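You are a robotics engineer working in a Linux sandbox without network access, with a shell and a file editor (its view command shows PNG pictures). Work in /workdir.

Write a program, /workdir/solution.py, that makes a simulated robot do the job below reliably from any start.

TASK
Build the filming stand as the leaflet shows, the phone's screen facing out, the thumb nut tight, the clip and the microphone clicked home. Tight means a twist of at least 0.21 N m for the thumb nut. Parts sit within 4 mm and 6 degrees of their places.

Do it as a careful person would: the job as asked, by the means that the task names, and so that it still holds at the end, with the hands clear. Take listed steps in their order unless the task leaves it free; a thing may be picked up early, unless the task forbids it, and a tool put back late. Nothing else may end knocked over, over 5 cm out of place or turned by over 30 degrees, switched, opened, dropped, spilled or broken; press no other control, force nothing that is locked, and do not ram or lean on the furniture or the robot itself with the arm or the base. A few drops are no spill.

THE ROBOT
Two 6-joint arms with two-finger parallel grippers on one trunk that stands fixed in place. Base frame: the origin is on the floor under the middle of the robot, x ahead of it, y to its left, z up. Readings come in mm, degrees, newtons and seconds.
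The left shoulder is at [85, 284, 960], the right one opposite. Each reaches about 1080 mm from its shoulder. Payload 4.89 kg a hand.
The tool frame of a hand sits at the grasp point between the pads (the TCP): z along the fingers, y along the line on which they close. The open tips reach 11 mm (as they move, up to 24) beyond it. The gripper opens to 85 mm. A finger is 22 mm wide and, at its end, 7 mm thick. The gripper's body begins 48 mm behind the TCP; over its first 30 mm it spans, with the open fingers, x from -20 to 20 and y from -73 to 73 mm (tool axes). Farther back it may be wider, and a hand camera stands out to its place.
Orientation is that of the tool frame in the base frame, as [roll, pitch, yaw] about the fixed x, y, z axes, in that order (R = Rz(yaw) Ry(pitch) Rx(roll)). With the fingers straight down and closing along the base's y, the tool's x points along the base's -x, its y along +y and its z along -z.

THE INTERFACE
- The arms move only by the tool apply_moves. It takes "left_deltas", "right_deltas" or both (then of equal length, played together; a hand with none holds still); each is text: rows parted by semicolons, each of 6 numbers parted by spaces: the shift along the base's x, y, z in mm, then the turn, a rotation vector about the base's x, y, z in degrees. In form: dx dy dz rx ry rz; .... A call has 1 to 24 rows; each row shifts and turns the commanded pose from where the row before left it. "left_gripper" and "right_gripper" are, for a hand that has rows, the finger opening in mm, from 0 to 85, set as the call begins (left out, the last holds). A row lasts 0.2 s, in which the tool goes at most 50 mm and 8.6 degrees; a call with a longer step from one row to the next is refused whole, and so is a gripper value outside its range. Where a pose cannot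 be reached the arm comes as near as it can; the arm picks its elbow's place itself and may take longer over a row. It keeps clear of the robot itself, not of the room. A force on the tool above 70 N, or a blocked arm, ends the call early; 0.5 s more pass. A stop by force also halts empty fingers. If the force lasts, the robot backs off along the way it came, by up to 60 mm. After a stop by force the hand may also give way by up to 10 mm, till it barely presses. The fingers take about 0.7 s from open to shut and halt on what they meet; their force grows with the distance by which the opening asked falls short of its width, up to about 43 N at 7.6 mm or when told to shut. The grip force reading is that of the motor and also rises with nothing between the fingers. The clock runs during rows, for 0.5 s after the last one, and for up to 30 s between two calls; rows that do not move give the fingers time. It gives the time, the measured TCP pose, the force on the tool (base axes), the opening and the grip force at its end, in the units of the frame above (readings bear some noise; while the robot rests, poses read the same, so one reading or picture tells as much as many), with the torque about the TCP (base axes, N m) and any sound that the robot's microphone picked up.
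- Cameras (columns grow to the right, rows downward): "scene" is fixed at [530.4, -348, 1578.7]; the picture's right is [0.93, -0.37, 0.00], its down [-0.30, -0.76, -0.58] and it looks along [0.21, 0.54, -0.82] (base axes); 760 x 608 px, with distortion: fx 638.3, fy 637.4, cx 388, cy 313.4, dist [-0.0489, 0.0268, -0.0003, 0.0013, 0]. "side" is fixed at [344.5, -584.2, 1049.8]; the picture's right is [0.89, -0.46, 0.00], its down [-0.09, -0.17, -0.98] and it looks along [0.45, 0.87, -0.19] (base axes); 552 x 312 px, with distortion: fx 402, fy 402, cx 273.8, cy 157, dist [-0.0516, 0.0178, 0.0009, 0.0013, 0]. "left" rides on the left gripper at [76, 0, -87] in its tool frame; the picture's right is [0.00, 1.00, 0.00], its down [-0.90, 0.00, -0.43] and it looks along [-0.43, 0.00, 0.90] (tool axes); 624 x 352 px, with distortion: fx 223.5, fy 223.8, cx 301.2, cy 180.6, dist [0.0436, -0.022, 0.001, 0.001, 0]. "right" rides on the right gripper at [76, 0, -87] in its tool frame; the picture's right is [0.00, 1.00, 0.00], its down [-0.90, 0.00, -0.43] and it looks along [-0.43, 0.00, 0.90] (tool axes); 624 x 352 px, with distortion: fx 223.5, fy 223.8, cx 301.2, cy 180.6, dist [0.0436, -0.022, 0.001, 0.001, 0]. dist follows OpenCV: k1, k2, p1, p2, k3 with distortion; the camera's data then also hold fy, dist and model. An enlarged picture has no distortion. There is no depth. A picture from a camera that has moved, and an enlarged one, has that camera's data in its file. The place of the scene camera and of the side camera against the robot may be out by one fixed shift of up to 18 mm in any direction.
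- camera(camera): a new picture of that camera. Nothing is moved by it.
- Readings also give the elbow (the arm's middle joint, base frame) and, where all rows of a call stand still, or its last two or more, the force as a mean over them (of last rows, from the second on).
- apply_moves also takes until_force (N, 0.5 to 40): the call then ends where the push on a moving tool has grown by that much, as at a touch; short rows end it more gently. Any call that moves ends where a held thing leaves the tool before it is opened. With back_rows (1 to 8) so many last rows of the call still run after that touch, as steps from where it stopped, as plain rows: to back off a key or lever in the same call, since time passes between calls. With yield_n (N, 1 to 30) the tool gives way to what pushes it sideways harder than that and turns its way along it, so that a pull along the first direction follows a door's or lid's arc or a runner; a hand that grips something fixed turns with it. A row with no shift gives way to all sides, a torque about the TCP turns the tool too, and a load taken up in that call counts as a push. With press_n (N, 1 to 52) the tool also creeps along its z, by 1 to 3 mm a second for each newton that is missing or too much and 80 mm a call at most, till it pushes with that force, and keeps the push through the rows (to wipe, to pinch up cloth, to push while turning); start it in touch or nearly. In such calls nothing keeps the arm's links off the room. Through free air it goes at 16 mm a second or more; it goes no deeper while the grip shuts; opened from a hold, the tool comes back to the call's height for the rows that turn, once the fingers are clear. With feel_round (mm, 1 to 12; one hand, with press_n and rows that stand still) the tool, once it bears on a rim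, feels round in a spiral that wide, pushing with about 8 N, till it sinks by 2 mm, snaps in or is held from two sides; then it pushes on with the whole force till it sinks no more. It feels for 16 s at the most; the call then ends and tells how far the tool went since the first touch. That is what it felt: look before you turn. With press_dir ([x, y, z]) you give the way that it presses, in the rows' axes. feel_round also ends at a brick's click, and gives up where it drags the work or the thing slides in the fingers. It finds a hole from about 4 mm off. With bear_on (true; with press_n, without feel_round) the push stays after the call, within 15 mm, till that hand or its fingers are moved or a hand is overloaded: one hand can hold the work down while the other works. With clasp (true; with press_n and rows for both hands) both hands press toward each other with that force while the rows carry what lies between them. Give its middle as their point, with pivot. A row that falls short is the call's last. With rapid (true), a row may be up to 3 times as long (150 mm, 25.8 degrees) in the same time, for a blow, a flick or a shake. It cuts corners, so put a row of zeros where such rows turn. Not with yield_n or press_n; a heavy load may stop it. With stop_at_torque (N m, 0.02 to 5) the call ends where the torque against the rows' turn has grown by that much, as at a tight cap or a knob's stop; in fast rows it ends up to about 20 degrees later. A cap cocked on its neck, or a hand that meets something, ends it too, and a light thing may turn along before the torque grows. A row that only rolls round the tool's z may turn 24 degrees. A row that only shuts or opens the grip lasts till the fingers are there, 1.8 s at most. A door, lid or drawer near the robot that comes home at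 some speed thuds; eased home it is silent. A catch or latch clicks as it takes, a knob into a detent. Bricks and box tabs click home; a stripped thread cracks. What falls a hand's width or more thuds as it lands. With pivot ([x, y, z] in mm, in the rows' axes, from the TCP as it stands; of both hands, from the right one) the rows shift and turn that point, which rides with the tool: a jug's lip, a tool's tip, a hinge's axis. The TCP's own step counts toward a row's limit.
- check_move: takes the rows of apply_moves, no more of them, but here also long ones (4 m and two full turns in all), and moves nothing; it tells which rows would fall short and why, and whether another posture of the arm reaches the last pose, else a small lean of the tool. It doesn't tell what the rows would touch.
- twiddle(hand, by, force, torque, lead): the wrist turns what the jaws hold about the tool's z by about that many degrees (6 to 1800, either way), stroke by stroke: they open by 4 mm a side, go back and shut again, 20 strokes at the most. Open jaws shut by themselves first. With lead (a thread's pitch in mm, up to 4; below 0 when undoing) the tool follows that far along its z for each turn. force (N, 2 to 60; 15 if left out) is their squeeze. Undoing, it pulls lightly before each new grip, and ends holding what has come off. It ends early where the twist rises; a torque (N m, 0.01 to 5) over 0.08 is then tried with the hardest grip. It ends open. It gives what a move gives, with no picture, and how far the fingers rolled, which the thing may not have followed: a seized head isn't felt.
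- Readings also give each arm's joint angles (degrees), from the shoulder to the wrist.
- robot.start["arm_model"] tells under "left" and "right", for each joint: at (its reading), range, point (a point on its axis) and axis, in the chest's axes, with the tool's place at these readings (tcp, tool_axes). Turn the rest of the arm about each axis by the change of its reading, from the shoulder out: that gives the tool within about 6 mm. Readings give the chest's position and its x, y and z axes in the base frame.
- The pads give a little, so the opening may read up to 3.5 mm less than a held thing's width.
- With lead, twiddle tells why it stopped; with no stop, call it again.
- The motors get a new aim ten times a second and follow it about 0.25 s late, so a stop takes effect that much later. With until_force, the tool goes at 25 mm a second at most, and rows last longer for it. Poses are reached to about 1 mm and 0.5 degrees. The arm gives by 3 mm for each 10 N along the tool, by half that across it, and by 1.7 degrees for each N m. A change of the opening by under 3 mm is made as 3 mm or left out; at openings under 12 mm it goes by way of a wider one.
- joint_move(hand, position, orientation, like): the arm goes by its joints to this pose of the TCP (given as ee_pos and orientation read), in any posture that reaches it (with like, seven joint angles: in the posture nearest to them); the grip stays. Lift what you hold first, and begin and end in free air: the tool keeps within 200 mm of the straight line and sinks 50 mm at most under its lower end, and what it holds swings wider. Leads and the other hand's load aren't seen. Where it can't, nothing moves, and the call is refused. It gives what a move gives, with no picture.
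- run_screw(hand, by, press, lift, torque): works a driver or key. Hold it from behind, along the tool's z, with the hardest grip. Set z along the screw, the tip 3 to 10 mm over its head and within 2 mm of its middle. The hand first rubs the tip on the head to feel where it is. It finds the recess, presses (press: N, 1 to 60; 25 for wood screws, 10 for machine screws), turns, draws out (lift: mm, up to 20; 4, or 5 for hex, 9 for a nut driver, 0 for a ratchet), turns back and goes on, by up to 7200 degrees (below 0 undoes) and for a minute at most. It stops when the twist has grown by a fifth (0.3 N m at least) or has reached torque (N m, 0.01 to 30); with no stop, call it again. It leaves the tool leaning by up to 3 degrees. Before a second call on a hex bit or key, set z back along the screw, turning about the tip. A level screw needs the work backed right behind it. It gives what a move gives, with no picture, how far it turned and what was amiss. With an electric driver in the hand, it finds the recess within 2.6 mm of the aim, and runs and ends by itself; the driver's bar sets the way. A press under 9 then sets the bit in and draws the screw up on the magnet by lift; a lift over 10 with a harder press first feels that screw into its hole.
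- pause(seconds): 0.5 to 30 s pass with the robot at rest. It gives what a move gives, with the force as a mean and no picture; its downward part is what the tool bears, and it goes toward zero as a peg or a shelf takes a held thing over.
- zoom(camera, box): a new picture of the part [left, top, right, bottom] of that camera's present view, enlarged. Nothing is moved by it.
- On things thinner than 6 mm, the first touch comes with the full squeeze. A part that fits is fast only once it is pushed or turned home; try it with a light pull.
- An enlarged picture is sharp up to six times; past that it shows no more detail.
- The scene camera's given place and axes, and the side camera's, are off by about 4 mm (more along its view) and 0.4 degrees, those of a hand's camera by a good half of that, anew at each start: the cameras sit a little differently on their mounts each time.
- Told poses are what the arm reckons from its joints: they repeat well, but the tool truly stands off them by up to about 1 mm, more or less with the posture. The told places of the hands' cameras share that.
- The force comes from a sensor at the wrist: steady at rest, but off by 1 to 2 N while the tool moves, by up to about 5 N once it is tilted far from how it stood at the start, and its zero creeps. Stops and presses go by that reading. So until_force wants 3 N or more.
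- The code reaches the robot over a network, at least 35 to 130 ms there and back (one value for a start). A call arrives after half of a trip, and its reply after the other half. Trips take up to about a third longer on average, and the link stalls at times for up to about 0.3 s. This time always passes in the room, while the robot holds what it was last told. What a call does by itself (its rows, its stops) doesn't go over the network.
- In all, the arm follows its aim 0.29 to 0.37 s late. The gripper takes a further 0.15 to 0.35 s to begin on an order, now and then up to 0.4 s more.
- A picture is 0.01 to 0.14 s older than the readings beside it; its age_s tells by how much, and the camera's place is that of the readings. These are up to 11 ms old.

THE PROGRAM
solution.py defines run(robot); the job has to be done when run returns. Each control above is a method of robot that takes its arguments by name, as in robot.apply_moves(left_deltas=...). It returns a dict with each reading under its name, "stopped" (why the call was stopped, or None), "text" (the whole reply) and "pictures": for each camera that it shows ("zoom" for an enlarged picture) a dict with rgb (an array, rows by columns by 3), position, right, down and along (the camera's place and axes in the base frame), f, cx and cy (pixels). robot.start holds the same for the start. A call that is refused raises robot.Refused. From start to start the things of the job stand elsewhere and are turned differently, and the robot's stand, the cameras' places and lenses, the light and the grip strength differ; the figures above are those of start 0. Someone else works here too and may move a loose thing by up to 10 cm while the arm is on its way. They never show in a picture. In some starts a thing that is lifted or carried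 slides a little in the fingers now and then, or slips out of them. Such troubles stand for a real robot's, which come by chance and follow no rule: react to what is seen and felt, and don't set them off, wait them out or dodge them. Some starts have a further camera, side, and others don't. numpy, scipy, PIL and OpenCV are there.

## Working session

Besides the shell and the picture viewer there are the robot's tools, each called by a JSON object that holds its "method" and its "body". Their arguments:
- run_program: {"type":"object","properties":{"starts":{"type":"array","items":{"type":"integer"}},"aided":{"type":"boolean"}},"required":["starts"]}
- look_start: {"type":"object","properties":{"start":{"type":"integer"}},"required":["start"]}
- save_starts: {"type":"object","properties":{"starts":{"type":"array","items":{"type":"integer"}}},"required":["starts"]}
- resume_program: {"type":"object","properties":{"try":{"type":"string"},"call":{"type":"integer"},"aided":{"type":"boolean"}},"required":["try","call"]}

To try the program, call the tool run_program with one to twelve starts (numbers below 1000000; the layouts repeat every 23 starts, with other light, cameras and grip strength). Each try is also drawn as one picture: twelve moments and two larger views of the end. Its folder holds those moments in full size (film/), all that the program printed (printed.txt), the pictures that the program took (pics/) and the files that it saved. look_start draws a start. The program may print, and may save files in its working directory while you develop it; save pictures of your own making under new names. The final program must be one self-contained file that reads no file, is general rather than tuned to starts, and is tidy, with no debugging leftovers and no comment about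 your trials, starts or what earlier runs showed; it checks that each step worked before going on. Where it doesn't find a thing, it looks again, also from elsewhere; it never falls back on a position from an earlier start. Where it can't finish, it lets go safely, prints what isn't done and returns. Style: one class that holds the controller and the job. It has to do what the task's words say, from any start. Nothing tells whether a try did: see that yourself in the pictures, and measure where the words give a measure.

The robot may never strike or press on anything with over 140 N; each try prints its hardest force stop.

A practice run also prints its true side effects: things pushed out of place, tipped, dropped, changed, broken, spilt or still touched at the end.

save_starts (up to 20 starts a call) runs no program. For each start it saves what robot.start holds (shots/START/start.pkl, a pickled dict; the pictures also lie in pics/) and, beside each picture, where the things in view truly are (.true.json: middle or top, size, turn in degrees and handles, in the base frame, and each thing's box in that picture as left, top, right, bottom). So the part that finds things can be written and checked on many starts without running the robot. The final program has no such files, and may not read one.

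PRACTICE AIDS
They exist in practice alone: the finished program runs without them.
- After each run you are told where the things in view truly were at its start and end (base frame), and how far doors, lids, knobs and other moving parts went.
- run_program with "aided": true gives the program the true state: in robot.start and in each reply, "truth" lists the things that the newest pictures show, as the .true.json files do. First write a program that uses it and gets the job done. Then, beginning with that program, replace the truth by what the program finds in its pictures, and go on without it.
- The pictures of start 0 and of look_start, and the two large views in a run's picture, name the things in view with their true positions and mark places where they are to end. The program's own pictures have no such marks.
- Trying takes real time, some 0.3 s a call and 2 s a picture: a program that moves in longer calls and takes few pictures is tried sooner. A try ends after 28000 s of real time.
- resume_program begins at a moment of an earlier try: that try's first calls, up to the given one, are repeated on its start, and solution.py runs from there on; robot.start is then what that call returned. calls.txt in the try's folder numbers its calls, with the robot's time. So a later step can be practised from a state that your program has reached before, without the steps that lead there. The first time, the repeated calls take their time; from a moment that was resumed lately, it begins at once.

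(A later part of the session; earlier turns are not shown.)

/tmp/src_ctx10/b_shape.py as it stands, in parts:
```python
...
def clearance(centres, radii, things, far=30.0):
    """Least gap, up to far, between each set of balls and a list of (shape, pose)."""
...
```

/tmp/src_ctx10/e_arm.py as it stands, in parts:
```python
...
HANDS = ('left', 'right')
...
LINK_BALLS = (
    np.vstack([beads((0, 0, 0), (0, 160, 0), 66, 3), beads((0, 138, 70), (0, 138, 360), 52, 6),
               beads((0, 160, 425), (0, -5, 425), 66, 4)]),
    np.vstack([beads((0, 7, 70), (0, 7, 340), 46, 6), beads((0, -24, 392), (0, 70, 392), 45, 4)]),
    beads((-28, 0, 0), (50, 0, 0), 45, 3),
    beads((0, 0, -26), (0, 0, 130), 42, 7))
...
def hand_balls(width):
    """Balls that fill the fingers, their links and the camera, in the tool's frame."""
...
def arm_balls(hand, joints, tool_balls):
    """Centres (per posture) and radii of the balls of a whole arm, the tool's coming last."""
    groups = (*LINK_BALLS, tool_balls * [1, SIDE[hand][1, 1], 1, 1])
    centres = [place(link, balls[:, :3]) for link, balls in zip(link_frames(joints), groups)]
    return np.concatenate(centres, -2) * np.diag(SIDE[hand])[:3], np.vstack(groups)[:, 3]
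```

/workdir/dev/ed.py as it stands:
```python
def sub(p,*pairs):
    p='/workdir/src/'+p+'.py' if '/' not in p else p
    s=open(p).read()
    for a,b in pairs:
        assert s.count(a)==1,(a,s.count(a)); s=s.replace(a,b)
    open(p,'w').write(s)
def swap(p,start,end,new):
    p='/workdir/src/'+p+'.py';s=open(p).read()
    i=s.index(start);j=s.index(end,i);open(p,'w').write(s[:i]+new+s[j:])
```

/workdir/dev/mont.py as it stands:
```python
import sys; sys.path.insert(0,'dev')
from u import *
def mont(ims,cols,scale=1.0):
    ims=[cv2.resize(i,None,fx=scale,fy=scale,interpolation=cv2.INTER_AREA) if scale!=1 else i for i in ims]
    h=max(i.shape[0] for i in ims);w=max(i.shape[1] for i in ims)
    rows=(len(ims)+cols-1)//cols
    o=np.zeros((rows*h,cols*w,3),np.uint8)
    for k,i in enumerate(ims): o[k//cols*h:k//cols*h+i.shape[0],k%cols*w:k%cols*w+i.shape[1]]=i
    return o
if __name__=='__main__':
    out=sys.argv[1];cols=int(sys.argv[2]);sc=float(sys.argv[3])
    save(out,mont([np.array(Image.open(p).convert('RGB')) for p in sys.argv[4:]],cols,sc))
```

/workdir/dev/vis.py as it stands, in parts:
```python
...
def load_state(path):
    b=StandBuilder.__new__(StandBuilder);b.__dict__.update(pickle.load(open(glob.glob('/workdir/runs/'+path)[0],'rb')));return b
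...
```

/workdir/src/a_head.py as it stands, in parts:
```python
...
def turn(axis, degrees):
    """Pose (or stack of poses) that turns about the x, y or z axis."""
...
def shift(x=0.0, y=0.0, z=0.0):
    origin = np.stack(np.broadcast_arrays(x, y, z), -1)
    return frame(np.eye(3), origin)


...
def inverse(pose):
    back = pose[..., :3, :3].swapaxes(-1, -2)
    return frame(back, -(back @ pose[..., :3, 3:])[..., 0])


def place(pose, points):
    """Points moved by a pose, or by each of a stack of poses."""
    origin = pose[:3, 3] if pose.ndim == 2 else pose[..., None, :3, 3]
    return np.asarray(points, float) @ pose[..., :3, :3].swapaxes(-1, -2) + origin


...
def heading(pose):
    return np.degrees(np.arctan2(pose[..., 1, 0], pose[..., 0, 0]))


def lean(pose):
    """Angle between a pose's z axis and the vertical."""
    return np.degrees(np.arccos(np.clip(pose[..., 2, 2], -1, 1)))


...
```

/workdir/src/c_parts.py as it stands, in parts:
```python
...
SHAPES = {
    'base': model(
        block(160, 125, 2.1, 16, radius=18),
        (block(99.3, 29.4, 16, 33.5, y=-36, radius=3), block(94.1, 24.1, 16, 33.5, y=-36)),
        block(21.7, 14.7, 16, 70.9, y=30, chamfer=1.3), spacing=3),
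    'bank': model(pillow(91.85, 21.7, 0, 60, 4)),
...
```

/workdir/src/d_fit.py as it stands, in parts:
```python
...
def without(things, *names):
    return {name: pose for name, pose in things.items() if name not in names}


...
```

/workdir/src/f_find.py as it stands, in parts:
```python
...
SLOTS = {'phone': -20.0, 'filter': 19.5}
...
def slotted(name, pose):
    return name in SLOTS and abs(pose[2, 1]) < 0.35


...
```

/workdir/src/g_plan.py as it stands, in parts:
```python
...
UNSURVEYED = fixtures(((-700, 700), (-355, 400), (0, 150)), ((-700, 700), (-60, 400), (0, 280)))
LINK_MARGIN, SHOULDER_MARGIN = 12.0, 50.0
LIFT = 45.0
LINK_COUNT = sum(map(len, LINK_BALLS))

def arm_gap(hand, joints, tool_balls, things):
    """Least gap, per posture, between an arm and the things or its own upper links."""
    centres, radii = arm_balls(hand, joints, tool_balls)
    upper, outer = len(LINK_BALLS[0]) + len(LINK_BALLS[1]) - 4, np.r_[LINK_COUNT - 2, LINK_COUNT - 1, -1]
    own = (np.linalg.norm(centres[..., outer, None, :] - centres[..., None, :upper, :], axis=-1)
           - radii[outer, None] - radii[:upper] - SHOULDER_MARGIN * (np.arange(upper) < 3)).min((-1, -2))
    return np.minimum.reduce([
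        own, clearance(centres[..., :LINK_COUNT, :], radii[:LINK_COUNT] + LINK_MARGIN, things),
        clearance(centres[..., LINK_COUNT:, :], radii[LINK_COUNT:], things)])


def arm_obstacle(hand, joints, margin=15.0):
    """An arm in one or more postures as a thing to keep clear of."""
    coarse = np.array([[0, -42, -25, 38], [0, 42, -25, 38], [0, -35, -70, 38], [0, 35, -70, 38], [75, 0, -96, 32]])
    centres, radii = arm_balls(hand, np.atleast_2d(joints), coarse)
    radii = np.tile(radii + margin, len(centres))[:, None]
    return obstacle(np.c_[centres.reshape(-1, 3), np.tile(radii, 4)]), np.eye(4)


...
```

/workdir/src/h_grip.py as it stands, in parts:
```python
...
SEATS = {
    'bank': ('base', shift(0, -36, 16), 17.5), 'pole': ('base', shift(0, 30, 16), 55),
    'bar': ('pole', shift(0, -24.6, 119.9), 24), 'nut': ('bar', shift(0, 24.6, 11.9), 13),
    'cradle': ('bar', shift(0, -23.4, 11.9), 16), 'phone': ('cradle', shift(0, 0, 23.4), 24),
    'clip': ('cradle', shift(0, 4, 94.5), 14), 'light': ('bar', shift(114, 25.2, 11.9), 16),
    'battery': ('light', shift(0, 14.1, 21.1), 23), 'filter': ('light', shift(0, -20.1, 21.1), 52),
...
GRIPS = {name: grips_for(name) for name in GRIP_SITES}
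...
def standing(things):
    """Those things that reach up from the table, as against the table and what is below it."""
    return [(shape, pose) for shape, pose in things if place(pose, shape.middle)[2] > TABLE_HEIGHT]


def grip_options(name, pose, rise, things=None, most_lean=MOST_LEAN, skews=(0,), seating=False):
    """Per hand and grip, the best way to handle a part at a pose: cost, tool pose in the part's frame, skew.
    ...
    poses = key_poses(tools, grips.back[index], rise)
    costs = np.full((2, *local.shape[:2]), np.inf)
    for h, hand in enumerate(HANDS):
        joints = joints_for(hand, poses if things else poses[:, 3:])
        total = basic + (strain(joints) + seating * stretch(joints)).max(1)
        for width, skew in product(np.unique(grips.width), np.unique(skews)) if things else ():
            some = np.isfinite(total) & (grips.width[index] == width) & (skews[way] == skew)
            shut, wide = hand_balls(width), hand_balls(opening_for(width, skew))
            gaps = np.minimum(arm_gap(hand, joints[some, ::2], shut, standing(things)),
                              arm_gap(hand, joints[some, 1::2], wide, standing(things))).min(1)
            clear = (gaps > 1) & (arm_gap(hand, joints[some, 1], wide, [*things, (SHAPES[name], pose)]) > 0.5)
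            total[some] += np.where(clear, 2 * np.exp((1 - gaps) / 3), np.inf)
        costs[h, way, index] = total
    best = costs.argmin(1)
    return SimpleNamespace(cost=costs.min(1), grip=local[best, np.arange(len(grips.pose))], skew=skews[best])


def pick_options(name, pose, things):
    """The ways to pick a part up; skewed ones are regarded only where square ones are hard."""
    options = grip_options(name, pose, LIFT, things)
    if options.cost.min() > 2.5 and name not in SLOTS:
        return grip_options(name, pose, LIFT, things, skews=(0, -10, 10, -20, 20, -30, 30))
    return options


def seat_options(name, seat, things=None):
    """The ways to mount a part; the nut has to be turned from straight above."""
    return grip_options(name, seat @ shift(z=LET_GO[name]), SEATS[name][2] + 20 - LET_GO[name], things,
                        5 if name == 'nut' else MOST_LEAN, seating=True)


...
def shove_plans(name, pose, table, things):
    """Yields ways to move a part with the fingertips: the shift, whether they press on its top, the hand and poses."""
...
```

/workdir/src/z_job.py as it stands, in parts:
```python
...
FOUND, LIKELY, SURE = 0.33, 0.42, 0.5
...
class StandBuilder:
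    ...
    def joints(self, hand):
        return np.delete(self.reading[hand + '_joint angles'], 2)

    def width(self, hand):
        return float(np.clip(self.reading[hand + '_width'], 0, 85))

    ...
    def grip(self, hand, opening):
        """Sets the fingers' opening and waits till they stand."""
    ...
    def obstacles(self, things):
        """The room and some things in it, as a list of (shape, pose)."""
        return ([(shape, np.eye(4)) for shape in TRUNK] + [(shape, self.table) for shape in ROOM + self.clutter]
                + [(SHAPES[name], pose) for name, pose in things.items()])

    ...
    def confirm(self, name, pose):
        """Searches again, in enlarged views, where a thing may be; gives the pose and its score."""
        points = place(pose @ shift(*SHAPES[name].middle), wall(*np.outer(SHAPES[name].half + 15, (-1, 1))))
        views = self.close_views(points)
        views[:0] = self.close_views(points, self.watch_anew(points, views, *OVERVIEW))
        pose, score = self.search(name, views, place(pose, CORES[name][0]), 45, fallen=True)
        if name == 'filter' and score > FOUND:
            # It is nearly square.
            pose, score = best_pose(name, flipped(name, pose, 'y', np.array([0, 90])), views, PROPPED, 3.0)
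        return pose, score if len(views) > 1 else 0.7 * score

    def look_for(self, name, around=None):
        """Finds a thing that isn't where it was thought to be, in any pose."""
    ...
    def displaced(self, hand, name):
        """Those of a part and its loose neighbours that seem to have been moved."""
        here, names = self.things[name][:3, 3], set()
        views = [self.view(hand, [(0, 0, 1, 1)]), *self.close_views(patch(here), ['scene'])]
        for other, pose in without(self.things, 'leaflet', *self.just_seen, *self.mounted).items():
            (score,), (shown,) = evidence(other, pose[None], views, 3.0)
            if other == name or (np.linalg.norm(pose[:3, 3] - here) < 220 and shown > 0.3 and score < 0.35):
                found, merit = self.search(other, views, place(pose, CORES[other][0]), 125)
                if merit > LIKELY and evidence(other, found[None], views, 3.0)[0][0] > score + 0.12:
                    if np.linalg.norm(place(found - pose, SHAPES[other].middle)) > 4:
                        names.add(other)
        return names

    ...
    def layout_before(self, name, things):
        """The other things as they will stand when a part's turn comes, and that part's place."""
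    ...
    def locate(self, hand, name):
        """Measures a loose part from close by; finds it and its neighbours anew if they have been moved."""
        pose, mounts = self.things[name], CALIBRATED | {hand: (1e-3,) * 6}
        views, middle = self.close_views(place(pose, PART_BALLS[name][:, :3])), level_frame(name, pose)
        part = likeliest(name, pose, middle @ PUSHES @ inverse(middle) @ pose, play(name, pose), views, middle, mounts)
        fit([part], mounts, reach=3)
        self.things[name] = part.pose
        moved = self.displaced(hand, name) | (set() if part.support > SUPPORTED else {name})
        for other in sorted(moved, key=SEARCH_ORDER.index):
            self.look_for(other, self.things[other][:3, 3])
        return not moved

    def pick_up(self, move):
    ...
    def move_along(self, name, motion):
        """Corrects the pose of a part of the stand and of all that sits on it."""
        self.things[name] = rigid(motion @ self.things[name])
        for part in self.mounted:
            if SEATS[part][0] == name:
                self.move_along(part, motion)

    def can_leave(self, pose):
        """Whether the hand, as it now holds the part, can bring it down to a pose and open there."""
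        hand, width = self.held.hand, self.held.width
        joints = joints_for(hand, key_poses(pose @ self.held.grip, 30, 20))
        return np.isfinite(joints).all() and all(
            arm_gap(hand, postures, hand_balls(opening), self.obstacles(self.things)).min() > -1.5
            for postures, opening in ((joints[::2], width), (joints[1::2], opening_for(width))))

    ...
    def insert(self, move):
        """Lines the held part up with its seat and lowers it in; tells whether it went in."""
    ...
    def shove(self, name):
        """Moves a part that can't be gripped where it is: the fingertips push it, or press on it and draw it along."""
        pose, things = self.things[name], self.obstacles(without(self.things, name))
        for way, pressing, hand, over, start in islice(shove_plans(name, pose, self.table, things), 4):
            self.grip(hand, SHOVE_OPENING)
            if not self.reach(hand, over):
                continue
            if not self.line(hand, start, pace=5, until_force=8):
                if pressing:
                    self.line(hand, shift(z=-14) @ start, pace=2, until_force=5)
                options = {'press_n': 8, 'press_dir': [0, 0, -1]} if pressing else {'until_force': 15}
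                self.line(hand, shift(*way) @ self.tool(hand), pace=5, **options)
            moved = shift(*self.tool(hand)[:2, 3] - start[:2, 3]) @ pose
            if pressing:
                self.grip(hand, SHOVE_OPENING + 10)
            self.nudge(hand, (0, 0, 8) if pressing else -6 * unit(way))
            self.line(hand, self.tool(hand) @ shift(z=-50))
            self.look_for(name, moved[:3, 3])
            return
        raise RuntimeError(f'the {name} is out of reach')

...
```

View /workdir/runs/031_start58/film.png

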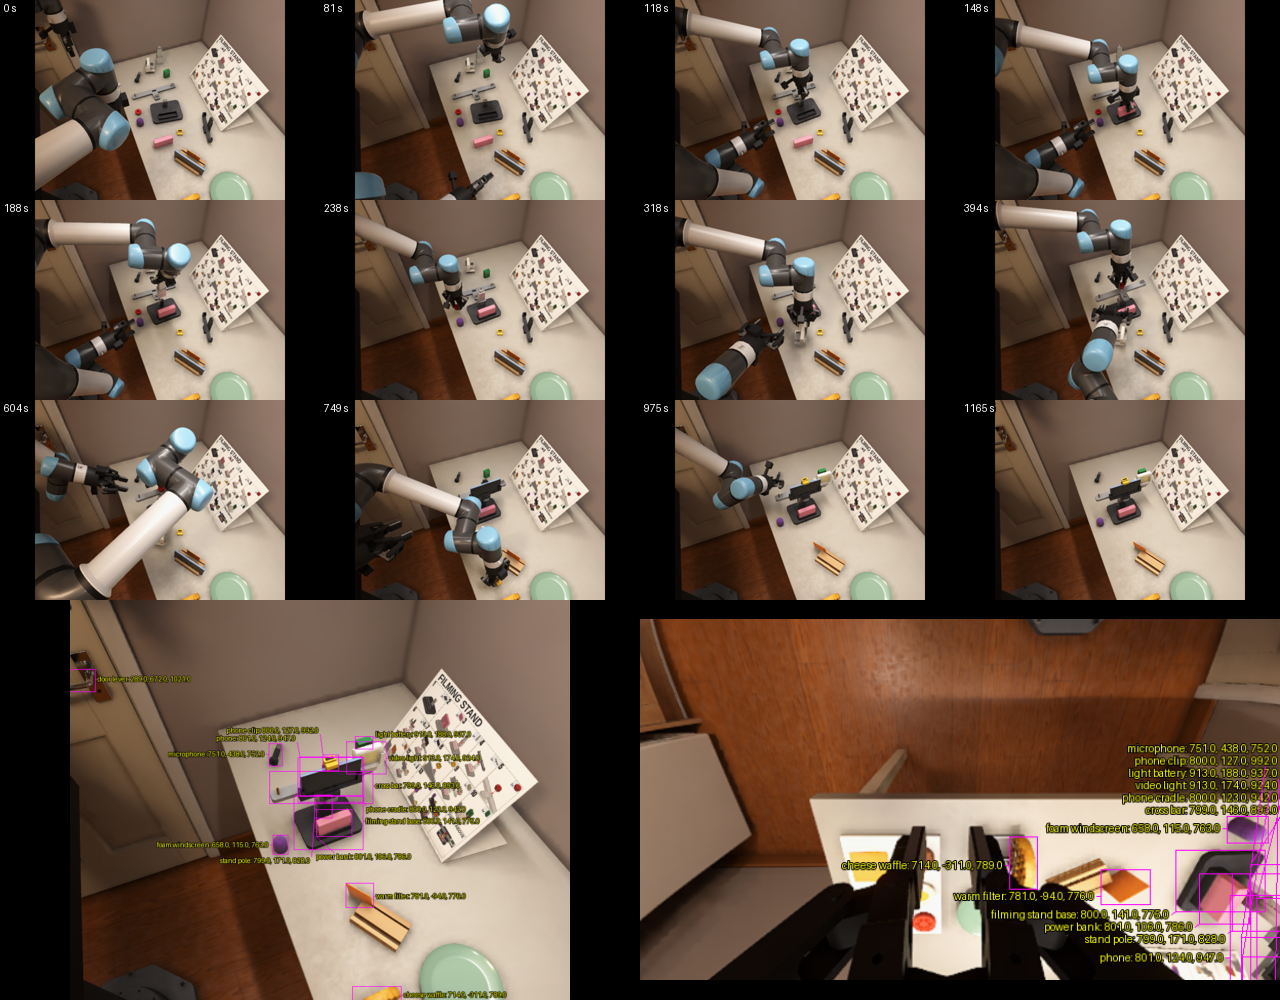

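```bash
cd /workdir/dev && cat > t60.py <<'E'
from vis import *
for st in sys.argv[1:]:
    b=load_state(st)
    name='filter'
    later,seat=b.layout_before(name,b.things)
    here=b.things[name]
    taking,seating=pick_options(name,here,later),seat_options(name,seat,later)
    free=seat_options(name,seat)
    print(st,'seat',seat[:3,3],heading(seat),'here',here[:3,3],heading(here),lean(here))
    for h in range(2):
        for i in np.flatnonzero(np.isfinite(seating.cost[h])):
            print('  ',HANDS[h],i,'w',GRIPS[name].width[i],'lean %.0f'%(180-lean(seat@seating.grip[h,i])),'seat %.1f free %.1f take %.1f'%(seating.cost[h,i],free.cost[h,i],taking.cost[h,i]), 'take-free %.1f'%grip_options(name,here,LIFT).cost[h,i])
    print(' takes',[(h,i,round(taking.cost[h,i],1)) for h,i in zip(*np.nonzero(np.isfinite(taking.cost)))])
E
OMP_NUM_THREADS=1 python t60.py '031_start58/state_bank*' '031_start58/state_filter*'
```

```text
031_start58/state_bank* seat [913.56 154.56 908.85] 1.446387002844188 here [ 820.47 -152.13  745.52] -58.90198832146252 4.690323020266827
   left 20 w 2.7 lean 30 seat 1.5 free 0.5 take inf take-free 0.8
   left 22 w 2.7 lean 15 seat 1.4 free 0.2 take 2.0 take-free 0.4
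   left 27 w 2.7 lean 15 seat 1.4 free 0.2 take 2.0 take-free 0.4
   left 29 w 2.7 lean 30 seat 1.5 free 0.5 take inf take-free 0.8
 takes [(np.int64(0), np.int64(22), np.float64(2.0)), (np.int64(0), np.int64(23), np.float64(2.2)), (np.int64(0), np.int64(26), np.float64(2.2)), (np.int64(0), np.int64(27), np.float64(2.0)), (np.int64(0), np.int64(68), np.float64(1.9)), (np.int64(0), np.int64(69), np.float64(1.9)), (np.int64(0), np.int64(76), np.float64(1.9)), (np.int64(0), np.int64(77), np.float64(1.9)), (np.int64(1), np.int64(16), np.float64(2.4)), (np.int64(1), np.int64(17), np.float64(2.4)), (np.int64(1), np.int64(18), np.float64(1.2)), (np.int64(1), np.int64(19), np.float64(1.2)), (np.int64(1), np.int64(20), np.float64(0.8)), (np.int64(1), np.int64(21), np.float64(0.8)), (np.int64(1), np.int64(22), np.float64(0.4)), (np.int64(1), np.int64(23), np.float64(0.4)), (np.int64(1), np.int64(24), np.float64(0.3)), (np.int64(1), np.int64(25), np.float64(0.3)), (np.int64(1), np.int64(26), np.float64(0.4)), (np.int64(1), np.int64(27), np.float64(0.4)), (np.int64(1), np.int64(28), np.float64(0.8)), (np.int64(1), np.int64(29), np.float64(0.8)), (np.int64(1), np.int64(30), np.float64(1.2)), (np.int64(1), np.int64(31), np.float64(1.2)), (np.int64(1), np.int64(32), np.float64(2.4)), (np.int64(1), np.int64(33), np.float64(2.4)), (np.int64(1), np.int64(66), np.float64(2.1)), (np.int64(1), np.int64(67), np.float64(3.1)), (np.int64(1), np.int64(68), np.float64(1.6)), (np.int64(1), np.int64(69), np.float64(2.1)), (np.int64(1), np.int64(70), np.float64(1.2)), (np.int64(1), np.int64(71), np.float64(1.2)), (np.int64(1), np.int64(72), np.float64(1.0)), (np.int64(1), np.int64(73), np.float64(1.0)), (np.int64(1), np.int64(74), np.float64(1.2)), (np.int64(1), np.int64(75), np.float64(1.2)), (np.int64(1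), np.int64(76), np.float64(2.1)), (np.int64(1), np.int64(77), np.float64(1.6)), (np.int64(1), np.int64(78), np.float64(3.1)), (np.int64(1), np.int64(79), np.float64(2.1))]
031_start58/state_filter* seat [912.88 153.91 909.63] 0.518216665324957 here [ 820.47 -152.13  745.52] -58.90198832146252 4.690323020266827
   left 20 w 2.7 lean 30 seat 1.6 free 0.5 take inf take-free 0.8
   left 22 w 2.7 lean 15 seat 1.4 free 0.2 take inf take-free 0.4
   left 27 w 2.7 lean 15 seat 1.4 free 0.2 take inf take-free 0.4
   left 29 w 2.7 lean 30 seat 1.6 free 0.5 take inf take-free 0.8
 takes [(np.int64(0), np.int64(68), np.float64(1.9)), (np.int64(0), np.int64(69), np.float64(1.9)), (np.int64(0), np.int64(76), np.float64(1.9)), (np.int64(0), np.int64(77), np.float64(1.9)), (np.int64(1), np.int64(16), np.float64(2.4)), (np.int64(1), np.int64(17), np.float64(2.4)), (np.int64(1), np.int64(18), np.float64(1.2)), (np.int64(1), np.int64(19), np.float64(1.2)), (np.int64(1), np.int64(20), np.float64(0.8)), (np.int64(1), np.int64(21), np.float64(0.8)), (np.int64(1), np.int64(22), np.float64(0.4)), (np.int64(1), np.int64(23), np.float64(0.4)), (np.int64(1), np.int64(24), np.float64(0.3)), (np.int64(1), np.int64(25), np.float64(0.3)), (np.int64(1), np.int64(26), np.float64(0.4)), (np.int64(1), np.int64(27), np.float64(0.4)), (np.int64(1), np.int64(28), np.float64(0.8)), (np.int64(1), np.int64(29), np.float64(0.8)), (np.int64(1), np.int64(30), np.float64(1.2)), (np.int64(1), np.int64(31), np.float64(1.2)), (np.int64(1), np.int64(32), np.float64(2.4)), (np.int64(1), np.int64(33), np.float64(2.4)), (np.int64(1), np.int64(66), np.float64(2.1)), (np.int64(1), np.int64(67), np.float64(3.1)), (np.int64(1), np.int64(68), np.float64(1.6)), (np.int64(1), np.int64(69), np.float64(2.1)), (np.int64(1), np.int64(70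), np.float64(1.2)), (np.int64(1), np.int64(71), np.float64(1.2)), (np.int64(1), np.int64(72), np.float64(1.0)), (np.int64(1), np.int64(73), np.float64(1.0)), (np.int64(1), np.int64(74), np.float64(1.2)), (np.int64(1), np.int64(75), np.float64(1.2)), (np.int64(1), np.int64(76), np.float64(2.1)), (np.int64(1), np.int64(77), np.float64(1.6)), (np.int64(1), np.int64(78), np.float64(3.1)), (np.int64(1), np.int64(79), np.float64(2.1))]
```

```bash
cd /workdir && cat dev/lg.sh; dev/lg.sh 031_start57 128 185; echo; dev/lg.sh 031_start67 150 185; echo; dev/lg.sh 031_start53 425 465;  echo; dev/lg.sh 031_start64 565 605; grep -B2 "look_for filter" runs/03[01]*/log.txt | grep -v look_for | cut -c6-150
```

```text
#!/bin/bash
awk -v a=$2 -v b=$3 '$1>=a && $1<=b' /workdir/runs/$1/log.txt | sed -e 's/; the commanded pose.*//' -e 's/^ *\([0-9]*\) *[0-9]* *[0-9]* /\1 /' -e 's/  */ /g' -e 's/array//' -e 's/apply_moves //' | cut -c1-${W:-170}
130 fit10 pole lrs sup 0.68/1033 [ 0.7 0.4 0.2 -0.1 -0.1 0.2] 
130 fit10 base lrs sup 0.62/594 [ 0.1 -0.5 0.2 -0.1 0. 0.1] 
130 offset pole -> [ 0.2 0.2 0.1 -0.1 -0. 0.1] 
130 carry <nut left #18 [795.7 318.5]>
135 fit11 nut lrs sup 0.66/462 [-1.1 2.2 -0.1 -0. -0. -0.7] 
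137 check nut old 0.78 new 0.77 merit 0.53 d 3
140 >> grip stopped in row 1 (left hand): the held thing left the tool
142 FAIL pick_up <nut left #18 [795.7 318.5]> -> False 
142 FAIL carry -> False 
142 carry <nut left #31 [795.7 318.5]>
147 fit12 nut lrs sup 0.64/467 [ 12.4 -14.7 -0.1 0. -0. -8.5] RIVAL 
149 check nut old 0.77 new 0.76 merit 0.54 d 2
151 >> follow left hand out of reach, approached as far as the arm can: row 6 (row 6: joint 3 at its end (1 is at the shoulder); short by 4.0 mm and 0.0 degrees)
152 >> nudge left hand out of reach, approached as far as the arm can: row 1 (row 1: joint 3 at its end (1 is at the shoulder); short by 4.0 mm and 0.0 degrees)
153 >> nudge left hand out of reach, approached as far as the arm can: row 1 (row 1: joint 3 at its end (1 is at the shoulder); short by 4.0 mm and 0.0 degrees)
154 >> nudge left hand out of reach, approached as far as the arm can: row 1 (row 1: joint 3 at its end (1 is at the shoulder); short by 4.0 mm and 0.0 degrees)
155 >> nudge left hand out of reach, approached as far as the arm can: row 1 (row 1: joint 3 at its end (1 is at the shoulder); short by 3.0 mm and 0.0 degrees)
156 >> nudge left hand out of reach, approached as far as the arm can: row 1 (row 1: joint 3 at its end (1 is at the shoulder); short by 3.0 mm and 0.0 degrees)
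159 FAIL pick_up <nut left #31 [795.7 318.5]> -> False 
159 FAIL carry -> False 
159 carry <nut left #19 [795.7 318.5]>
165 fit13 nut lrs sup 0.65/441 [ 0. -4.5 0. -0. -0. -3.8] RIVAL 
167 check nut old 0.82 new 0.82 merit 0.68 d 1
176 pick_up <nut left #19 [795.7 318.5]> -> True F [0.3 0.7 0.5] w 31.4/48
176 put_down <nut left #19 [795.7 318.5]> [795.7 318.5 740. ]
180 fit14 nut lr sup 0.67/212 [ 0.2 0.1 -0.7 -0.1 0.4 0. ] 
184 >> follow stopped in row 9 (left hand): touch

153 >> follow stopped in row 8 (left hand): touch
155 carry <light left #52 [724.9 149.3]>
160 fit13 light lrs sup 0.57/1253 [ 1.9 -0.6 0.1 -0. -0. 0.1] 
162 check light old 0.68 new 0.69 merit 0.54 d 2
167 FAIL pick_up <light left #52 [724.9 149.3]> -> False 
167 FAIL carry -> False 
167 carry <light left #54 [ 804.2 -139.1]>
172 fit14 light ls sup 0.60/868 [-0.1 0.6 0.1 -0. 0. 0. ] 
174 check light old 0.68 new 0.66 merit 0.56 d 2
183 pick_up <light left #54 [ 804.2 -139.1]> -> True F [-2. 0.1 -0.1] w 71.9/40
183 put_down <light left #54 [ 804.2 -139.1]> [ 804.2 -139.1 740. ]

426 >> follow stopped in row 15 (right hand): touch
426 lower -> 1.08 F [-0.7 -0.1 2.2] w 18.0/42
438 ease [ 2.5 -0.8 30.3] h -5.5
444 fit47 mic r sup 0.66/218 [ 0. -0.1 0.2 0.4 0.1 -0.4] 
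444 fit47 bar r sup 0.90/108 [ 0.1 -0.7 0.1 -0.1 0. -0.2] 
444 offset mic -> [ 0.3 -0.7 0.1 0.3 0.1 -0.2] 
444 press_down <mic right #30 seat>
447 >> follow stopped in row 12 (right hand): touch
458 >> nudge heard: snap
458 ease [ 3.7 -1.7 34.4] 
463 fit48 mic s sup 0.71/93 [ 0. 0. -0.6 0.3 -0.9 -0.2] 
463 fit48 bar s sup 0.90/156 [-0.2 -0.8 0.1 0. 0. -0.3] 
463 offset mic -> [ 0.1 -0.8 -0.7 0.3 -0.9 0. ] 
463 bring foam
463 carry <foam right #24 seat>

566 >> follow stopped in row 15 (left hand): touch
566 lower -> 0.63 F [1. 0.5 2.7] w 17.5/42
578 ease [ 1.8 4.9 32. ] h -5.5
586 fit55 mic lrs sup 0.69/585 [-0.1 -0.4 1.2 -0.2 -0.3 -1.4] 
586 fit55 bar lrs sup 0.83/365 [-0.1 0.1 0. -0.1 0.4 0.5] 
586 offset mic -> [-0. -0.4 1.1 0.2 -0.1 -2. ] 
586 press_down <mic left #12 seat>
599 >> nudge heard: snap
599 ease [ 2.4 6.4 36.1] 
030_start41/log.txt- 470 2011  938   fit45 filter lr sup 0.85/146 [ 0.2 -1.4  0.   0.6  0.  -0.7]  
030_start41/log.txt- 471 2012  938   check filter old 0.65 new 0.79 merit 0.71 d 11

030_start46/log.txt- 423 1988  881   fit44 filter lrs sup 0.80/163 [-0.8 -0.4  0.   1.  -0.  -0.7]  
030_start46/log.txt- 425 1990  881   check filter old 0.33 new 0.45 merit 0.47 d 27

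030_start47/log.txt- 417 1708  838   fit41 filter ls sup 0.82/134 [ 0.4  0.4  0.1 -1.4 -0.  -0.4] RIVAL 
030_start47/log.txt- 419 1710  838   check filter old 0.67 new 0.79 merit 0.56 d 6

031_start53/log.txt- 347 1302  713   fit37 filter lrs sup 0.79/196 [ 1.3 -0.2  0.  -2.3 -0.  -0.1]  
031_start53/log.txt- 349 1304  713   check filter old 0.67 new 0.79 merit 0.55 d 12

031_start54/log.txt- 401 1579  866   fit41 filter lrs sup 0.68/141 [ 0.8 -2.6 -0.  -0.   0.  -0.7]  
031_start54/log.txt- 403 1581  866   check filter old 0.51 new 0.60 merit 0.54 d 8

031_start58/log.txt- 441 1512  890  shove filter
031_start58/log.txt- 445 1526  904   >> apply_moves follow stopped in row 6 (right hand): touch; the commanded pose now lies on the row's line, a

031_start58/log.txt- 544 1656 1008  FAIL make_room -> False 
031_start58/log.txt- 544 1656 1008  shove filter

031_start60/log.txt- 293 1317  656   check filter old 0.31 new 0.70 merit 0.67 d 7
031_start60/log.txt- 293 1318  656   check clip old 0.61 new 0.71 merit 0.55 d 3
```

```bash
cd /workdir && python - <<'E'
import sys; sys.path.insert(0,'dev')
from ed import *
swap('g_plan','def arm_gap(','def arm_obstacle(','''def arm_gap(hand, joints, tool_balls, things, margin=LINK_MARGIN):
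    """Least gap, per posture, between an arm, its links grown by a margin, and the things or its own upper links."""
    centres, radii = arm_balls(hand, joints, tool_balls)
    upper, outer = len(LINK_BALLS[0]) + len(LINK_BALLS[1]) - 4, np.r_[LINK_COUNT - 2, LINK_COUNT - 1, -1]
    own = (np.linalg.norm(centres[..., outer, None, :] - centres[..., None, :upper, :], axis=-1)
           - radii[outer, None] - radii[:upper] - SHOULDER_MARGIN * (np.arange(upper) < 3)).min((-1, -2))
    return np.minimum.reduce([
        own, clearance(centres[..., :LINK_COUNT, :], radii[:LINK_COUNT] + margin, things),
        clearance(centres[..., LINK_COUNT:, :], radii[LINK_COUNT:], things)])


def crowding(hand, joints, things):
    """Cost of postures in which an arm's links come near the things."""
    return 2 * np.exp((LINK_MARGIN + 1 - clearance(*arm_balls(hand, joints, np.zeros((0, 4))), things)) / 4)


''')
sub('g_plan',("LINK_MARGIN, SHOULDER_MARGIN = 12.0, 50.0","LINK_MARGIN, LEAST_MARGIN, SHOULDER_MARGIN = 12.0, 4.0, 50.0"))
sub('h_grip',("""            gaps = np.minimum(arm_gap(hand, joints[some, ::2], shut, standing(things)),
                              arm_gap(hand, joints[some, 1::2], wide, standing(things))).min(1)
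            clear = (gaps > 1) & (arm_gap(hand, joints[some, 1], wide, [*things, (SHAPES[name], pose)]) > 0.5)
            total[some] += np.where(clear, 2 * np.exp((1 - gaps) / 3), np.inf)
""","""            gaps = np.minimum(arm_gap(hand, joints[some, ::2], shut, standing(things), LEAST_MARGIN),
                              arm_gap(hand, joints[some, 1::2], wide, standing(things), LEAST_MARGIN)).min(1)
            gripping = arm_gap(hand, joints[some, 1], wide, [*things, (SHAPES[name], pose)], LEAST_MARGIN)
            total[some] += np.where((gaps > 1) & (gripping > 0.5), 2 * np.exp((1 - gaps) / 3), np.inf)
            total[some] += crowding(hand, joints[some], things).max(1)
"""))
sub('z_job',("""        return np.isfinite(joints).all() and all(
            arm_gap(hand, postures, hand_balls(opening), self.obstacles(self.things)).min() > -1.5
""","""        return np.isfinite(joints).all() and all(
            arm_gap(hand, postures, hand_balls(opening), self.obstacles(self.things), LEAST_MARGIN).min() > -1.5
"""),
("""            self.look_for(other, self.things[other][:3, 3])
        return not moved
""","""            self.look_for(other, self.things[other][:3, 3])
        return not moved and np.linalg.norm(place(part.pose - pose, SHAPES[name].middle)) < 8
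"""),
('''        """Measures a loose part from close by; finds it and its neighbours anew if they have been moved."""''',
'''        """Measures a loose part from close by; tells whether it and its neighbours are where they were, or finds them."""'''),
("""        pose, things = self.things[name], self.obstacles(without(self.things, name))
        for way, pressing, hand, over, start in islice(shove_plans(name, pose, self.table, things), 4):
""","""        pose, things = self.things[name], self.obstacles(without(self.things, name))
        plans = () if slotted(name, pose) else shove_plans(name, pose, self.table, things)
        for way, pressing, hand, over, start in islice(plans, 4):
"""))
E
cd dev; OMP_NUM_THREADS=1 python t60.py '031_start58/state_bank*' '031_start58/state_filter*' | grep -v takes; cd ..; grep -h -A1 "heard: snap" runs/02[345]*/log.txt runs/03[01]*/log.txt | grep ease | awk '{print $0}' | sed -e 's/.*ease//' -e 's/[][]/ /g' | awk '{print int($3), $5}' | sort -n | tr '\n' ';'
```

```text
031_start58/state_bank* seat [913.56 154.56 908.85] 1.446387002844188 here [ 820.47 -152.13  745.52] -58.90198832146252 4.690323020266827
   left 20 w 2.7 lean 30 seat 1.6 free 0.5 take inf take-free 0.8
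   left 22 w 2.7 lean 15 seat 1.4 free 0.2 take 2.2 take-free 0.4
   left 27 w 2.7 lean 15 seat 1.4 free 0.2 take 2.2 take-free 0.4
   left 29 w 2.7 lean 30 seat 1.6 free 0.5 take inf take-free 0.8
031_start58/state_filter* seat [912.88 153.91 909.63] 0.518216665324957 here [ 820.47 -152.13  745.52] -58.90198832146252 4.690323020266827
   left 20 w 2.7 lean 30 seat 1.6 free 0.5 take inf take-free 0.8
   left 22 w 2.7 lean 15 seat 1.5 free 0.2 take 2.9 take-free 0.4
   left 27 w 2.7 lean 15 seat 1.5 free 0.2 take 2.9 take-free 0.4
   left 29 w 2.7 lean 30 seat 1.6 free 0.5 take inf take-free 0.8
15 -1.8;17 0.1;18 -1.1;18 -1.6;18 -1.9;18 0.3;18 0.5;18 0.5;18 0.6;19 -1.6;19 -1.7;19 -1.8;19 -1.9;19 -2.0;19 0.5;20 -0.1;20 -1.9;20 -2.3;20 0.1;20 0.7;21 -1.7;21 0.3;21 0.3;21 0.5;21 0.5;21 0.5;22 -2.1;22 -3.2;22 0.2;23 -1.6;23 -1.9;23 0.2;23 0.5;24 0.2;24 0.3;24 0.3;24 0.4;24 0.6;25 -2.2;25 -2.2;25 -2.4;26 0.6;27 -0.1;27 -2.4;27 -2.9;27 -3.2;27 0.2;27 0.3;28 -0.1;28 -2.1;28 -2.1;28 -2.3;28 -2.7;28 -2.9;28 0.3;28 0.3;29 -4.8;29 0.2;29 0.3;30 -2.7;30 -6.5;30 0.2;30 0.3;30 0.3;30 2.2;31 -0.3;31 -2.2;31 -2.5;31 -4.1;31 0.1;32 ;32 -0.0;32 -0.1;32 -0.1;32 -3.9;32 -3.9;32 0.1;32 0.1;32 0.2;32 0.2;33 ;33 -0.5;33 0.5;34 ;34 -2.6;35 ;35 -2.6;36 ;
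```

```bash
cd /workdir && awk 'length>120{print FILENAME":"FNR": "$0}' src/*.py; cd dev && cat > t61.py <<'E'
from vis import *
import copy,os
rng=np.random.default_rng(0)
for run in sorted(glob.glob('/workdir/runs/'+sys.argv[1])):
    o=[]
    for name in list(SEATS)[2:]:
        f=glob.glob(run+f'/state_{name}_*.pkl')
        if not f: continue
        b=load_state(f[0].split('runs/')[1]);T=dict(b.things);cs=[]
        for k in range(8):
            b.things=dict(T)
            if k:
                for n,s,a in (('base',1.5,0.8),('bar',0.3,0.8),('cradle',0.4,0.7),('light',0.4,0.9)):
                    if n=='base' or n in b.mounted:
                        P=shift(*b.things[n][:3,3]);b.move_along(n,P@shift(*rng.normal(0,s,2))@turn('z',rng.normal(0,a))@inverse(P))
            later,seat=b.layout_before(name,b.things)
            c=seat_options(name,seat,later).cost
            if name in SLOTS: c=c+pick_options(name,b.things[name],later).cost
            cs.append(c.min())
        cs=np.array(cs)
        if cs.max()>5: o.append('%s %s'%(name,cs.round(1)))
    print(os.path.basename(run),'; '.join(o),flush=True)
E
(OMP_NUM_THREADS=1 timeout 560 python t61.py '030_*' > /tmp/a.txt 2>&1 &  OMP_NUM_THREADS=1 timeout 560 python t61.py '031_*' > /tmp/b.txt 2>&1; wait); cat /tmp/a.txt /tmp/b.txt
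```

```text
src/z_job.py:552:         """Measures a loose part from close by; tells whether it and its neighbours are where they were, or finds them."""
030_start34 
030_start41 
030_start42 phone [7.6 9.8 5.5 8.1 5.3 7.2 8.9 9.5]
030_start43 phone [5.1 4.7 4.2 4.8 4.4 5.1 4.2 5.7]
030_start45 
030_start46 
030_start47 
030_start48 
030_start49 
030_start50 
030_start51 
030_start52 phone [5.4 5.4 4.8 5.7 5.8 6.1 5.  5.1]
031_start53 
031_start54 
031_start56 
031_start57 
031_start58 filter [4.4 4.9 6.1 3.7 6.4 4.1 3.6 4.1]
031_start59 
031_start60 filter [inf inf inf inf inf inf inf inf]
031_start61 
031_start62 
031_start63 filter [5.4 5.1 4.9 6.  5.6 5.3 4.7 4.5]
031_start64 
031_start67 filter [5.8 6.2 5.6 6.9 6.2 6.7 6.4 7. ]
```

```bash
cd /workdir && python - <<'E'
import sys; sys.path.insert(0,'dev')
from ed import *
sub('z_job',('''"""Measures a loose part from close by; tells whether it and its neighbours are where they were, or finds them."""''',
'''"""Measures a loose part from close by; tells whether all is where it was, and finds anew what isn't."""'''))
E
cd dev; OMP_NUM_THREADS=1 python t60.py '031_start60/state_bank*' '031_start60/state_filter*' | sed 's/np.int64//g;s/np.float64//g' | cut -c1-400; cd ..; dev/lg.sh 031_start60 425 500
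```

```text
031_start60/state_bank* seat [807.04 184.28 908.68] 97.04967572157554 here [ 825.14 -207.59  745.56] -75.44724478422512 4.684419577558677
   left 20 w 2.7 lean 30 seat 1.6 free 0.5 take 1.7 take-free 0.8
   left 21 w 2.7 lean 30 seat 1.6 free 0.5 take 1.2 take-free 0.8
   left 22 w 2.7 lean 15 seat 1.4 free 0.2 take inf take-free inf
   left 23 w 2.7 lean 15 seat 1.4 free 0.2 take inf take-free inf
   left 24 w 2.7 lean 0 seat 1.6 free 0.0 take inf take-free inf
   left 25 w 2.7 lean 0 seat 1.6 free 0.0 take inf take-free inf
   left 26 w 2.7 lean 15 seat 1.4 free 0.2 take inf take-free inf
   left 27 w 2.7 lean 15 seat 1.4 free 0.2 take inf take-free inf
   left 28 w 2.7 lean 30 seat 1.6 free 0.5 take 1.2 take-free 0.8
   left 29 w 2.7 lean 30 seat 1.6 free 0.5 take 1.7 take-free 0.8
   right 19 w 2.7 lean 45 seat 7.6 free 6.6 take 1.7 take-free 1.2
   right 30 w 2.7 lean 45 seat 7.6 free 6.6 take 1.7 take-free 1.2
 takes [((0), (20), (1.7)), ((0), (21), (1.2)), ((0), (28), (1.2)), ((0), (29), (1.7)), ((0), (66), (8.9)), ((0), (67), (8.9)), ((0), (68), (2.2)), ((0), (69), (2.2)), ((0), (76), (2.2)), ((0), (77), (2.2)), ((0), (78), (8.9)), ((0), (79), (8.9)), ((1), (19), (1.7)), ((1), (20), (0.8)), ((1), (21), (0.8)), ((1), (22), (0.5)), ((1), (23), (0.5)), ((1), (24), (0.3)), ((1), (25), (0.3)), ((1), (26), 
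031_start60/state_filter* seat [806.67 185.55 909.34] 96.21149509474813 here [ 822.94 -209.47  743.05] 102.46069772828575 7.964561430360162
   left 20 w 2.7 lean 30 seat 1.6 free 0.5 take inf take-free 3.2
   left 21 w 2.7 lean 30 seat 1.6 free 0.5 take inf take-free 3.2
   left 22 w 2.7 lean 15 seat 1.4 free 0.2 take inf take-free inf
   left 23 w 2.7 lean 15 seat 1.4 free 0.2 take inf take-free inf
   left 24 w 2.7 lean 0 seat 1.6 free 0.0 take inf take-free inf
   left 25 w 2.7 lean 0 seat 1.6 free 0.0 take inf take-free inf
   left 26 w 2.7 lean 15 seat 1.4 free 0.2 take inf take-free inf
   left 27 w 2.7 lean 15 seat 1.4 free 0.2 take inf take-free inf
   left 28 w 2.7 lean 30 seat 1.6 free 0.5 take inf take-free 3.2
   left 29 w 2.7 lean 30 seat 1.6 free 0.5 take inf take-free 3.2
   right 19 w 2.7 lean 45 seat 6.9 free 5.8 take inf take-free 1.4
   right 30 w 2.7 lean 45 seat 6.9 free 5.8 take inf take-free 1.4
 takes [((0), (64), (5.6)), ((0), (65), (5.6)), ((0), (66), (2.1)), ((0), (67), (2.1)), ((0), (78), (2.1)), ((0), (79), (2.1)), ((0), (80), (5.6)), ((0), (81), (5.6)), ((1), (21), (1.0)), ((1), (22), (0.7)), ((1), (23), (0.7)), ((1), (24), (0.5)), ((1), (25), (0.5)), ((1), (26), (0.7)), ((1), (27), (0.7)), ((1), (28), (1.0)), ((1), (64), (2.1)), ((1), (66), (1.8)), ((1), (68), (1.5)), ((1), (70), 
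425 >> follow stopped in row 14 (left hand): touch
425 lower -> 0.69 F [-0.1 -0.2 1.7] w 38.0/44
430 fit44 battery lrs sup 0.90/169 [-0.1 -0. 0.6 0.2 0.1 0.8] 
430 fit44 light lrs sup 0.62/1374 [-0.7 -0.2 -0.1 -0.1 0. 0.3] 
430 offset battery -> [ 0.1 -0.8 0.7 0.1 0. 0.5] 
430 bring filter
430 carry <filter right #24 [ 818.7 -188.3]>
437 fit45 filter lr sup 0.47/153 [ 1.7 -2.4 0. -0.4 -0. 0.2] 
438 check filter old 0.58 new 0.25 merit 0.19 d 5
443 pick_up <filter right #24 [ 818.7 -188.3]> -> True F [ 4.2 -0.8 1. ] w 2.6/39
443 put_down <filter right #24 [ 818.7 -188.3]> [ 818.7 -188.3 745.8]
447 fit46 filter lr sup 0.76/195 [-0.7 0.1 -2.8 0.3 0.5 -0.1] 
447 fit46 rest lr sup 0.75/403 [ 1.1 -0.7 -0.5 -0. 0.1 -2.2] RIVAL 
453 >> follow stopped in row 5 (right hand): touch
454 >> feel_round the right tool went since the first touch: [1.9, -1.6, -16.0] | stopped in row 6 (right hand): it sank and bears again, or is held from two sides
456 carry <filter right #19 seat>
463 fit47 filter lrs sup 0.60/184 [ 0.8 -2.8 -0.2 -0.1 -0. -0.5] RIVAL 
465 check filter old 0.66 new 0.53 merit 0.43 d 4
474 pick_up <filter right #19 seat> -> True F [ 0.4 -1.1 0.8] w 2.6/39
477 fit48 filter lr sup 0.84/117 [-0. 0.6 -1. -0.8 -0.5 1.2] RIVAL 
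477 fit48 light lr sup 0.53/690 [-2.3 -0.6 -0.1 -0.1 -0.2 0.5] 
481 fit49 filter lr sup 0.87/154 [ 0.2 0.1 0.3 -0.1 -0.2 0.3] 
481 fit49 light lrr sup 0.52/652 [ 1. -0.6 0.2 -0.6 -0.1 -0. ] 
488 lower -> 7.19 F [ 0.3 0.5 -0.5] w 2.6/38
492 fit50 filter lr sup 0.83/136 [ 0.8 -1.2 -1.1 0.3 -0.5 0.9] RIVAL 
492 fit50 light lr sup 0.48/779 [-1. 0.5 -0.2 0.1 0.6 0.9] 
492 offset filter -> [ 0.2 -2.1 -0.9 -0.3 -0.3 0. ] 
492 bring mic
492 carry <mic left #16 seat>
499 fit51 mic lrs sup 0.68/561 [ 0.1 -0.1 0.9 -0.3 0.5 -0.1] 
```

```bash
cd /workdir && python - <<'E'
import sys; sys.path.insert(0,'dev')
from ed import *
sub('z_job',("""        if name == 'filter' and score > FOUND:
""","""        if name == 'filter' and score > FOUND and not slotted(name, pose):
"""),
("""                    if np.linalg.norm(place(found - pose, SHAPES[other].middle)) > 4:
""","""                    if np.linalg.norm(place(found - pose, SHAPES[other].middle)) > (13 if slotted(other, pose) else 4):
"""))
E
awk 'length>120{print FILENAME":"FNR": "$0}' src/*.py; cd dev; ls w2_*.pkl | wc -l; (OMP_NUM_THREADS=1 timeout 570 python t34.py 0 1 2 3 4 5 6 7 8 9 10 11 > /tmp/a.txt 2>&1 &  OMP_NUM_THREADS=1 timeout 570 python t34.py 12 13 14 15 16 17 18 19 20 21 22 > /tmp/b.txt 2>&1; wait); cat /tmp/a.txt /tmp/b.txt | cut -c1-330
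```

```text
17
0 27s 31.1; BASE left [-20.   0.] 0; 6.8; 19s; bank l0/0 e59; pole l15/15 e76; [nut l 30>[886 140]0]; bar l0/0 e61; nut l0/0 e67; crad l15/15 e61; phon r14/15 e36; clip r30/30 e44; ligh l0/0 e73; batt l30/30 e102; filt r30/30 e31; mic l5/90 e89; foam l15/15 e60
1 25s 11.8; BASE left [0. 0.] 12; 7.4; 20s; bank l15/15 e73; pole l0/0 e46; [nut l 30>[908 203]0]; bar l0/0 e47; nut l0/0 e46; crad r30/30 e47; phon r30/30 e35; clip l0/0 e33; ligh l15/15 e52; batt l0/0 e70; filt r16/15 e40; mic l34/60 e35; foam l30/30 e36
2 11s 3.4; 6s; bank r0/0 e111; pole r0/0 e98; bar r0/0 e101; nut r0/0 e98; crad r0/0 e95; phon r1/0 e100; clip r0/0 e93; ligh r0/0 e77; batt r0/0 e73; filt r5/0 e72; mic r4/90 e50; foam r0/0 e104
3 53s 31.3; BASE left [ 0. 10.] 0; 9.2; 36s; bank r15/15 e38; pole l30/30 e43; [nut r 30>[721 104]0]; [cradle r 30>[ 744 -223]0]; [battery l 45>[734 359]0]; bar l0/0 e37; nut l0/0 e48; crad r30/30 e49; phon r15/15 e34; clip l15/15 e48; ligh l0/0 e39; batt l0/0 e47; filt r45/45 e38; mic l34/60 e94; foam l30/30 e70
4 54s 11.1; BASE left [-30.  10.] -12; 8.4; 46s; bank r0/0 e37; pole l15/15 e80; [nut r 30>[ 749 -107]0]; [light l 15>[760 470]0]; bar l0/0 e62; nut l0/0 e64; crad r15/15 e29; phon r15/15 e45; clip l15/15 e57; ligh l15/15 e48; batt l30/30 e34; filt r45/45 e31; mic l34/60 e127; foam l0/0 e80
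5 18s 31.3; BASE left [-20.  20.] -25; 8.8; 11s; bank l0/0 e61; pole l0/0 e30; [nut l 15>[932 347]0]; [cradle r 30>[707 155]0]; [battery r 0>[ 898 -186]0]; bar l0/0 e43; nut l0/0 e29; crad l0/0 e36; phon l0/0 e39; clip l0/0 e34; ligh l15/15 e51; batt r15/15 e43; filt r15/15 e48; mic l49/45 e66; foam l15/15 e35
6 12s 8.4; 6s; bank l0/0 e38; pole l0/0 e50; [clip r 15>[695  83]0]; bar l0/0 e41; nut l0/0 e50; crad r30/30 e57; phon l0/0 e30; clip l15/15 e48; ligh l0/0 e59; batt l60/60 e106; filt l4/0 e49; mic l35/60 e84; foam r0/0 e37
Traceback (most recent call last):
  File "/workdir/dev/t34.py", line 4, in <module>
    b=StandBuilder.__new__(StandBuilder);b.__dict__.update(pickle.load(open(f'w2_{s}.pkl','rb')));b.mounted=[]
                                                                       ~~~~^^^^^^^^^^^^^^^^^^^^
FileNotFoundError: [Errno 2] No such file or directory: 'w2_7.pkl'
12 49s 31.5; BASE left [-10.  10.] 12; 7.9; 32s; bank l0/0 e60; pole l30/30 e44; [nut l 0>[842 387]0]; [light l 15>[723   0]0]; bar l0/0 e57; nut l0/0 e60; crad r30/30 e32; phon l15/15 e72; [clip r 0>[ 717 -217]0]; clip l15/15 e53; ligh l15/15 e42; batt l30/30 e30; filt l16/15 e33; mic l5/90 e106; foam l15/15 e63
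13 33s 16.3; BASE left [-20.   0.] 0; 10.2; 25s; bank l15/15 e36; pole l45/45 e78; [nut r 30>[764 160]0]; [cradle r 0>[ 880 -109]0]; bar l15/15 e46; nut l0/0 e31; crad r30/30 e37; phon l15/15 e30; clip l30/30 e52; ligh l30/30 e32; batt l30/30 e41; filt l45/45 e39; mic l4/90 e90; foam l15/15 e58
14 62s 43.9; BASE left [-40.  20.] -180; 8.2; 57s; bank l0/0 e35; pole l30/30 e69; [nut r 15>[740 -55]0]; bar l0/0 e39; nut l0/0 e48; crad r30/30 e50; phon r45/45 e31; clip l30/30 e64; ligh l0/0 e57; batt l30/30 e90; filt l30/30 e63; mic l34/60 e85; foam l15/15 e35
15 28s 43.5; BASE left [-40.  10.] -12; 8.7; 16s; bank l0/0 e63; pole l30/30 e74; [nut l 30>[819 409]0]; [cradle r 30>[ 959 -171]0]; [mic l 4>[1014  442]94]; bar l0/0 e45; nut l0/0 e33; crad r30/30 e34; phon l0/0 e44; clip r30/30 e33; ligh l15/15 e43; batt l15/15 e32; filt r30/30 e46; mic l49/45 e81; foam l15/15 e42
16 59s 60.5; BASE left [-100.    0.] 50; 7.0; 42s; bank l0/0 e36; pole l30/30 e65; [nut l 0>[831 329]0]; [light l 30>[ 670 -238]0]; [mic l 10>[749 117]94]; bar l0/0 e41; nut l0/0 e50; crad r15/15 e50; phon l15/15 e37; clip l15/15 e50; ligh l15/15 e49; batt l15/15 e54; filt r31/30 e31; mic l49/45 e91; foam l0/0 e51
17 32s 43.3; BASE left [-30.  30.] 0; 7.9; 22s; bank l15/15 e50; pole l0/0 e37; [nut l 0>[932 335]0]; [mic l 26>[789 356]94]; bar l15/15 e47; nut l0/0 e37; crad l45/45 e70; phon l15/15 e47; clip l15/15 e31; ligh l45/45 e35; batt l45/45 e37; filt l30/30 e28; mic l34/60 e104; foam l0/0 e56
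Traceback (most recent call last):
  File "/workdir/dev/t34.py", line 4, in <module>
    b=StandBuilder.__new__(StandBuilder);b.__dict__.update(pickle.load(open(f'w2_{s}.pkl','rb')));b.mounted=[]
                                                                       ~~~~^^^^^^^^^^^^^^^^^^^^
FileNotFoundError: [Errno 2] No such file or directory: 'w2_18.pkl'
```

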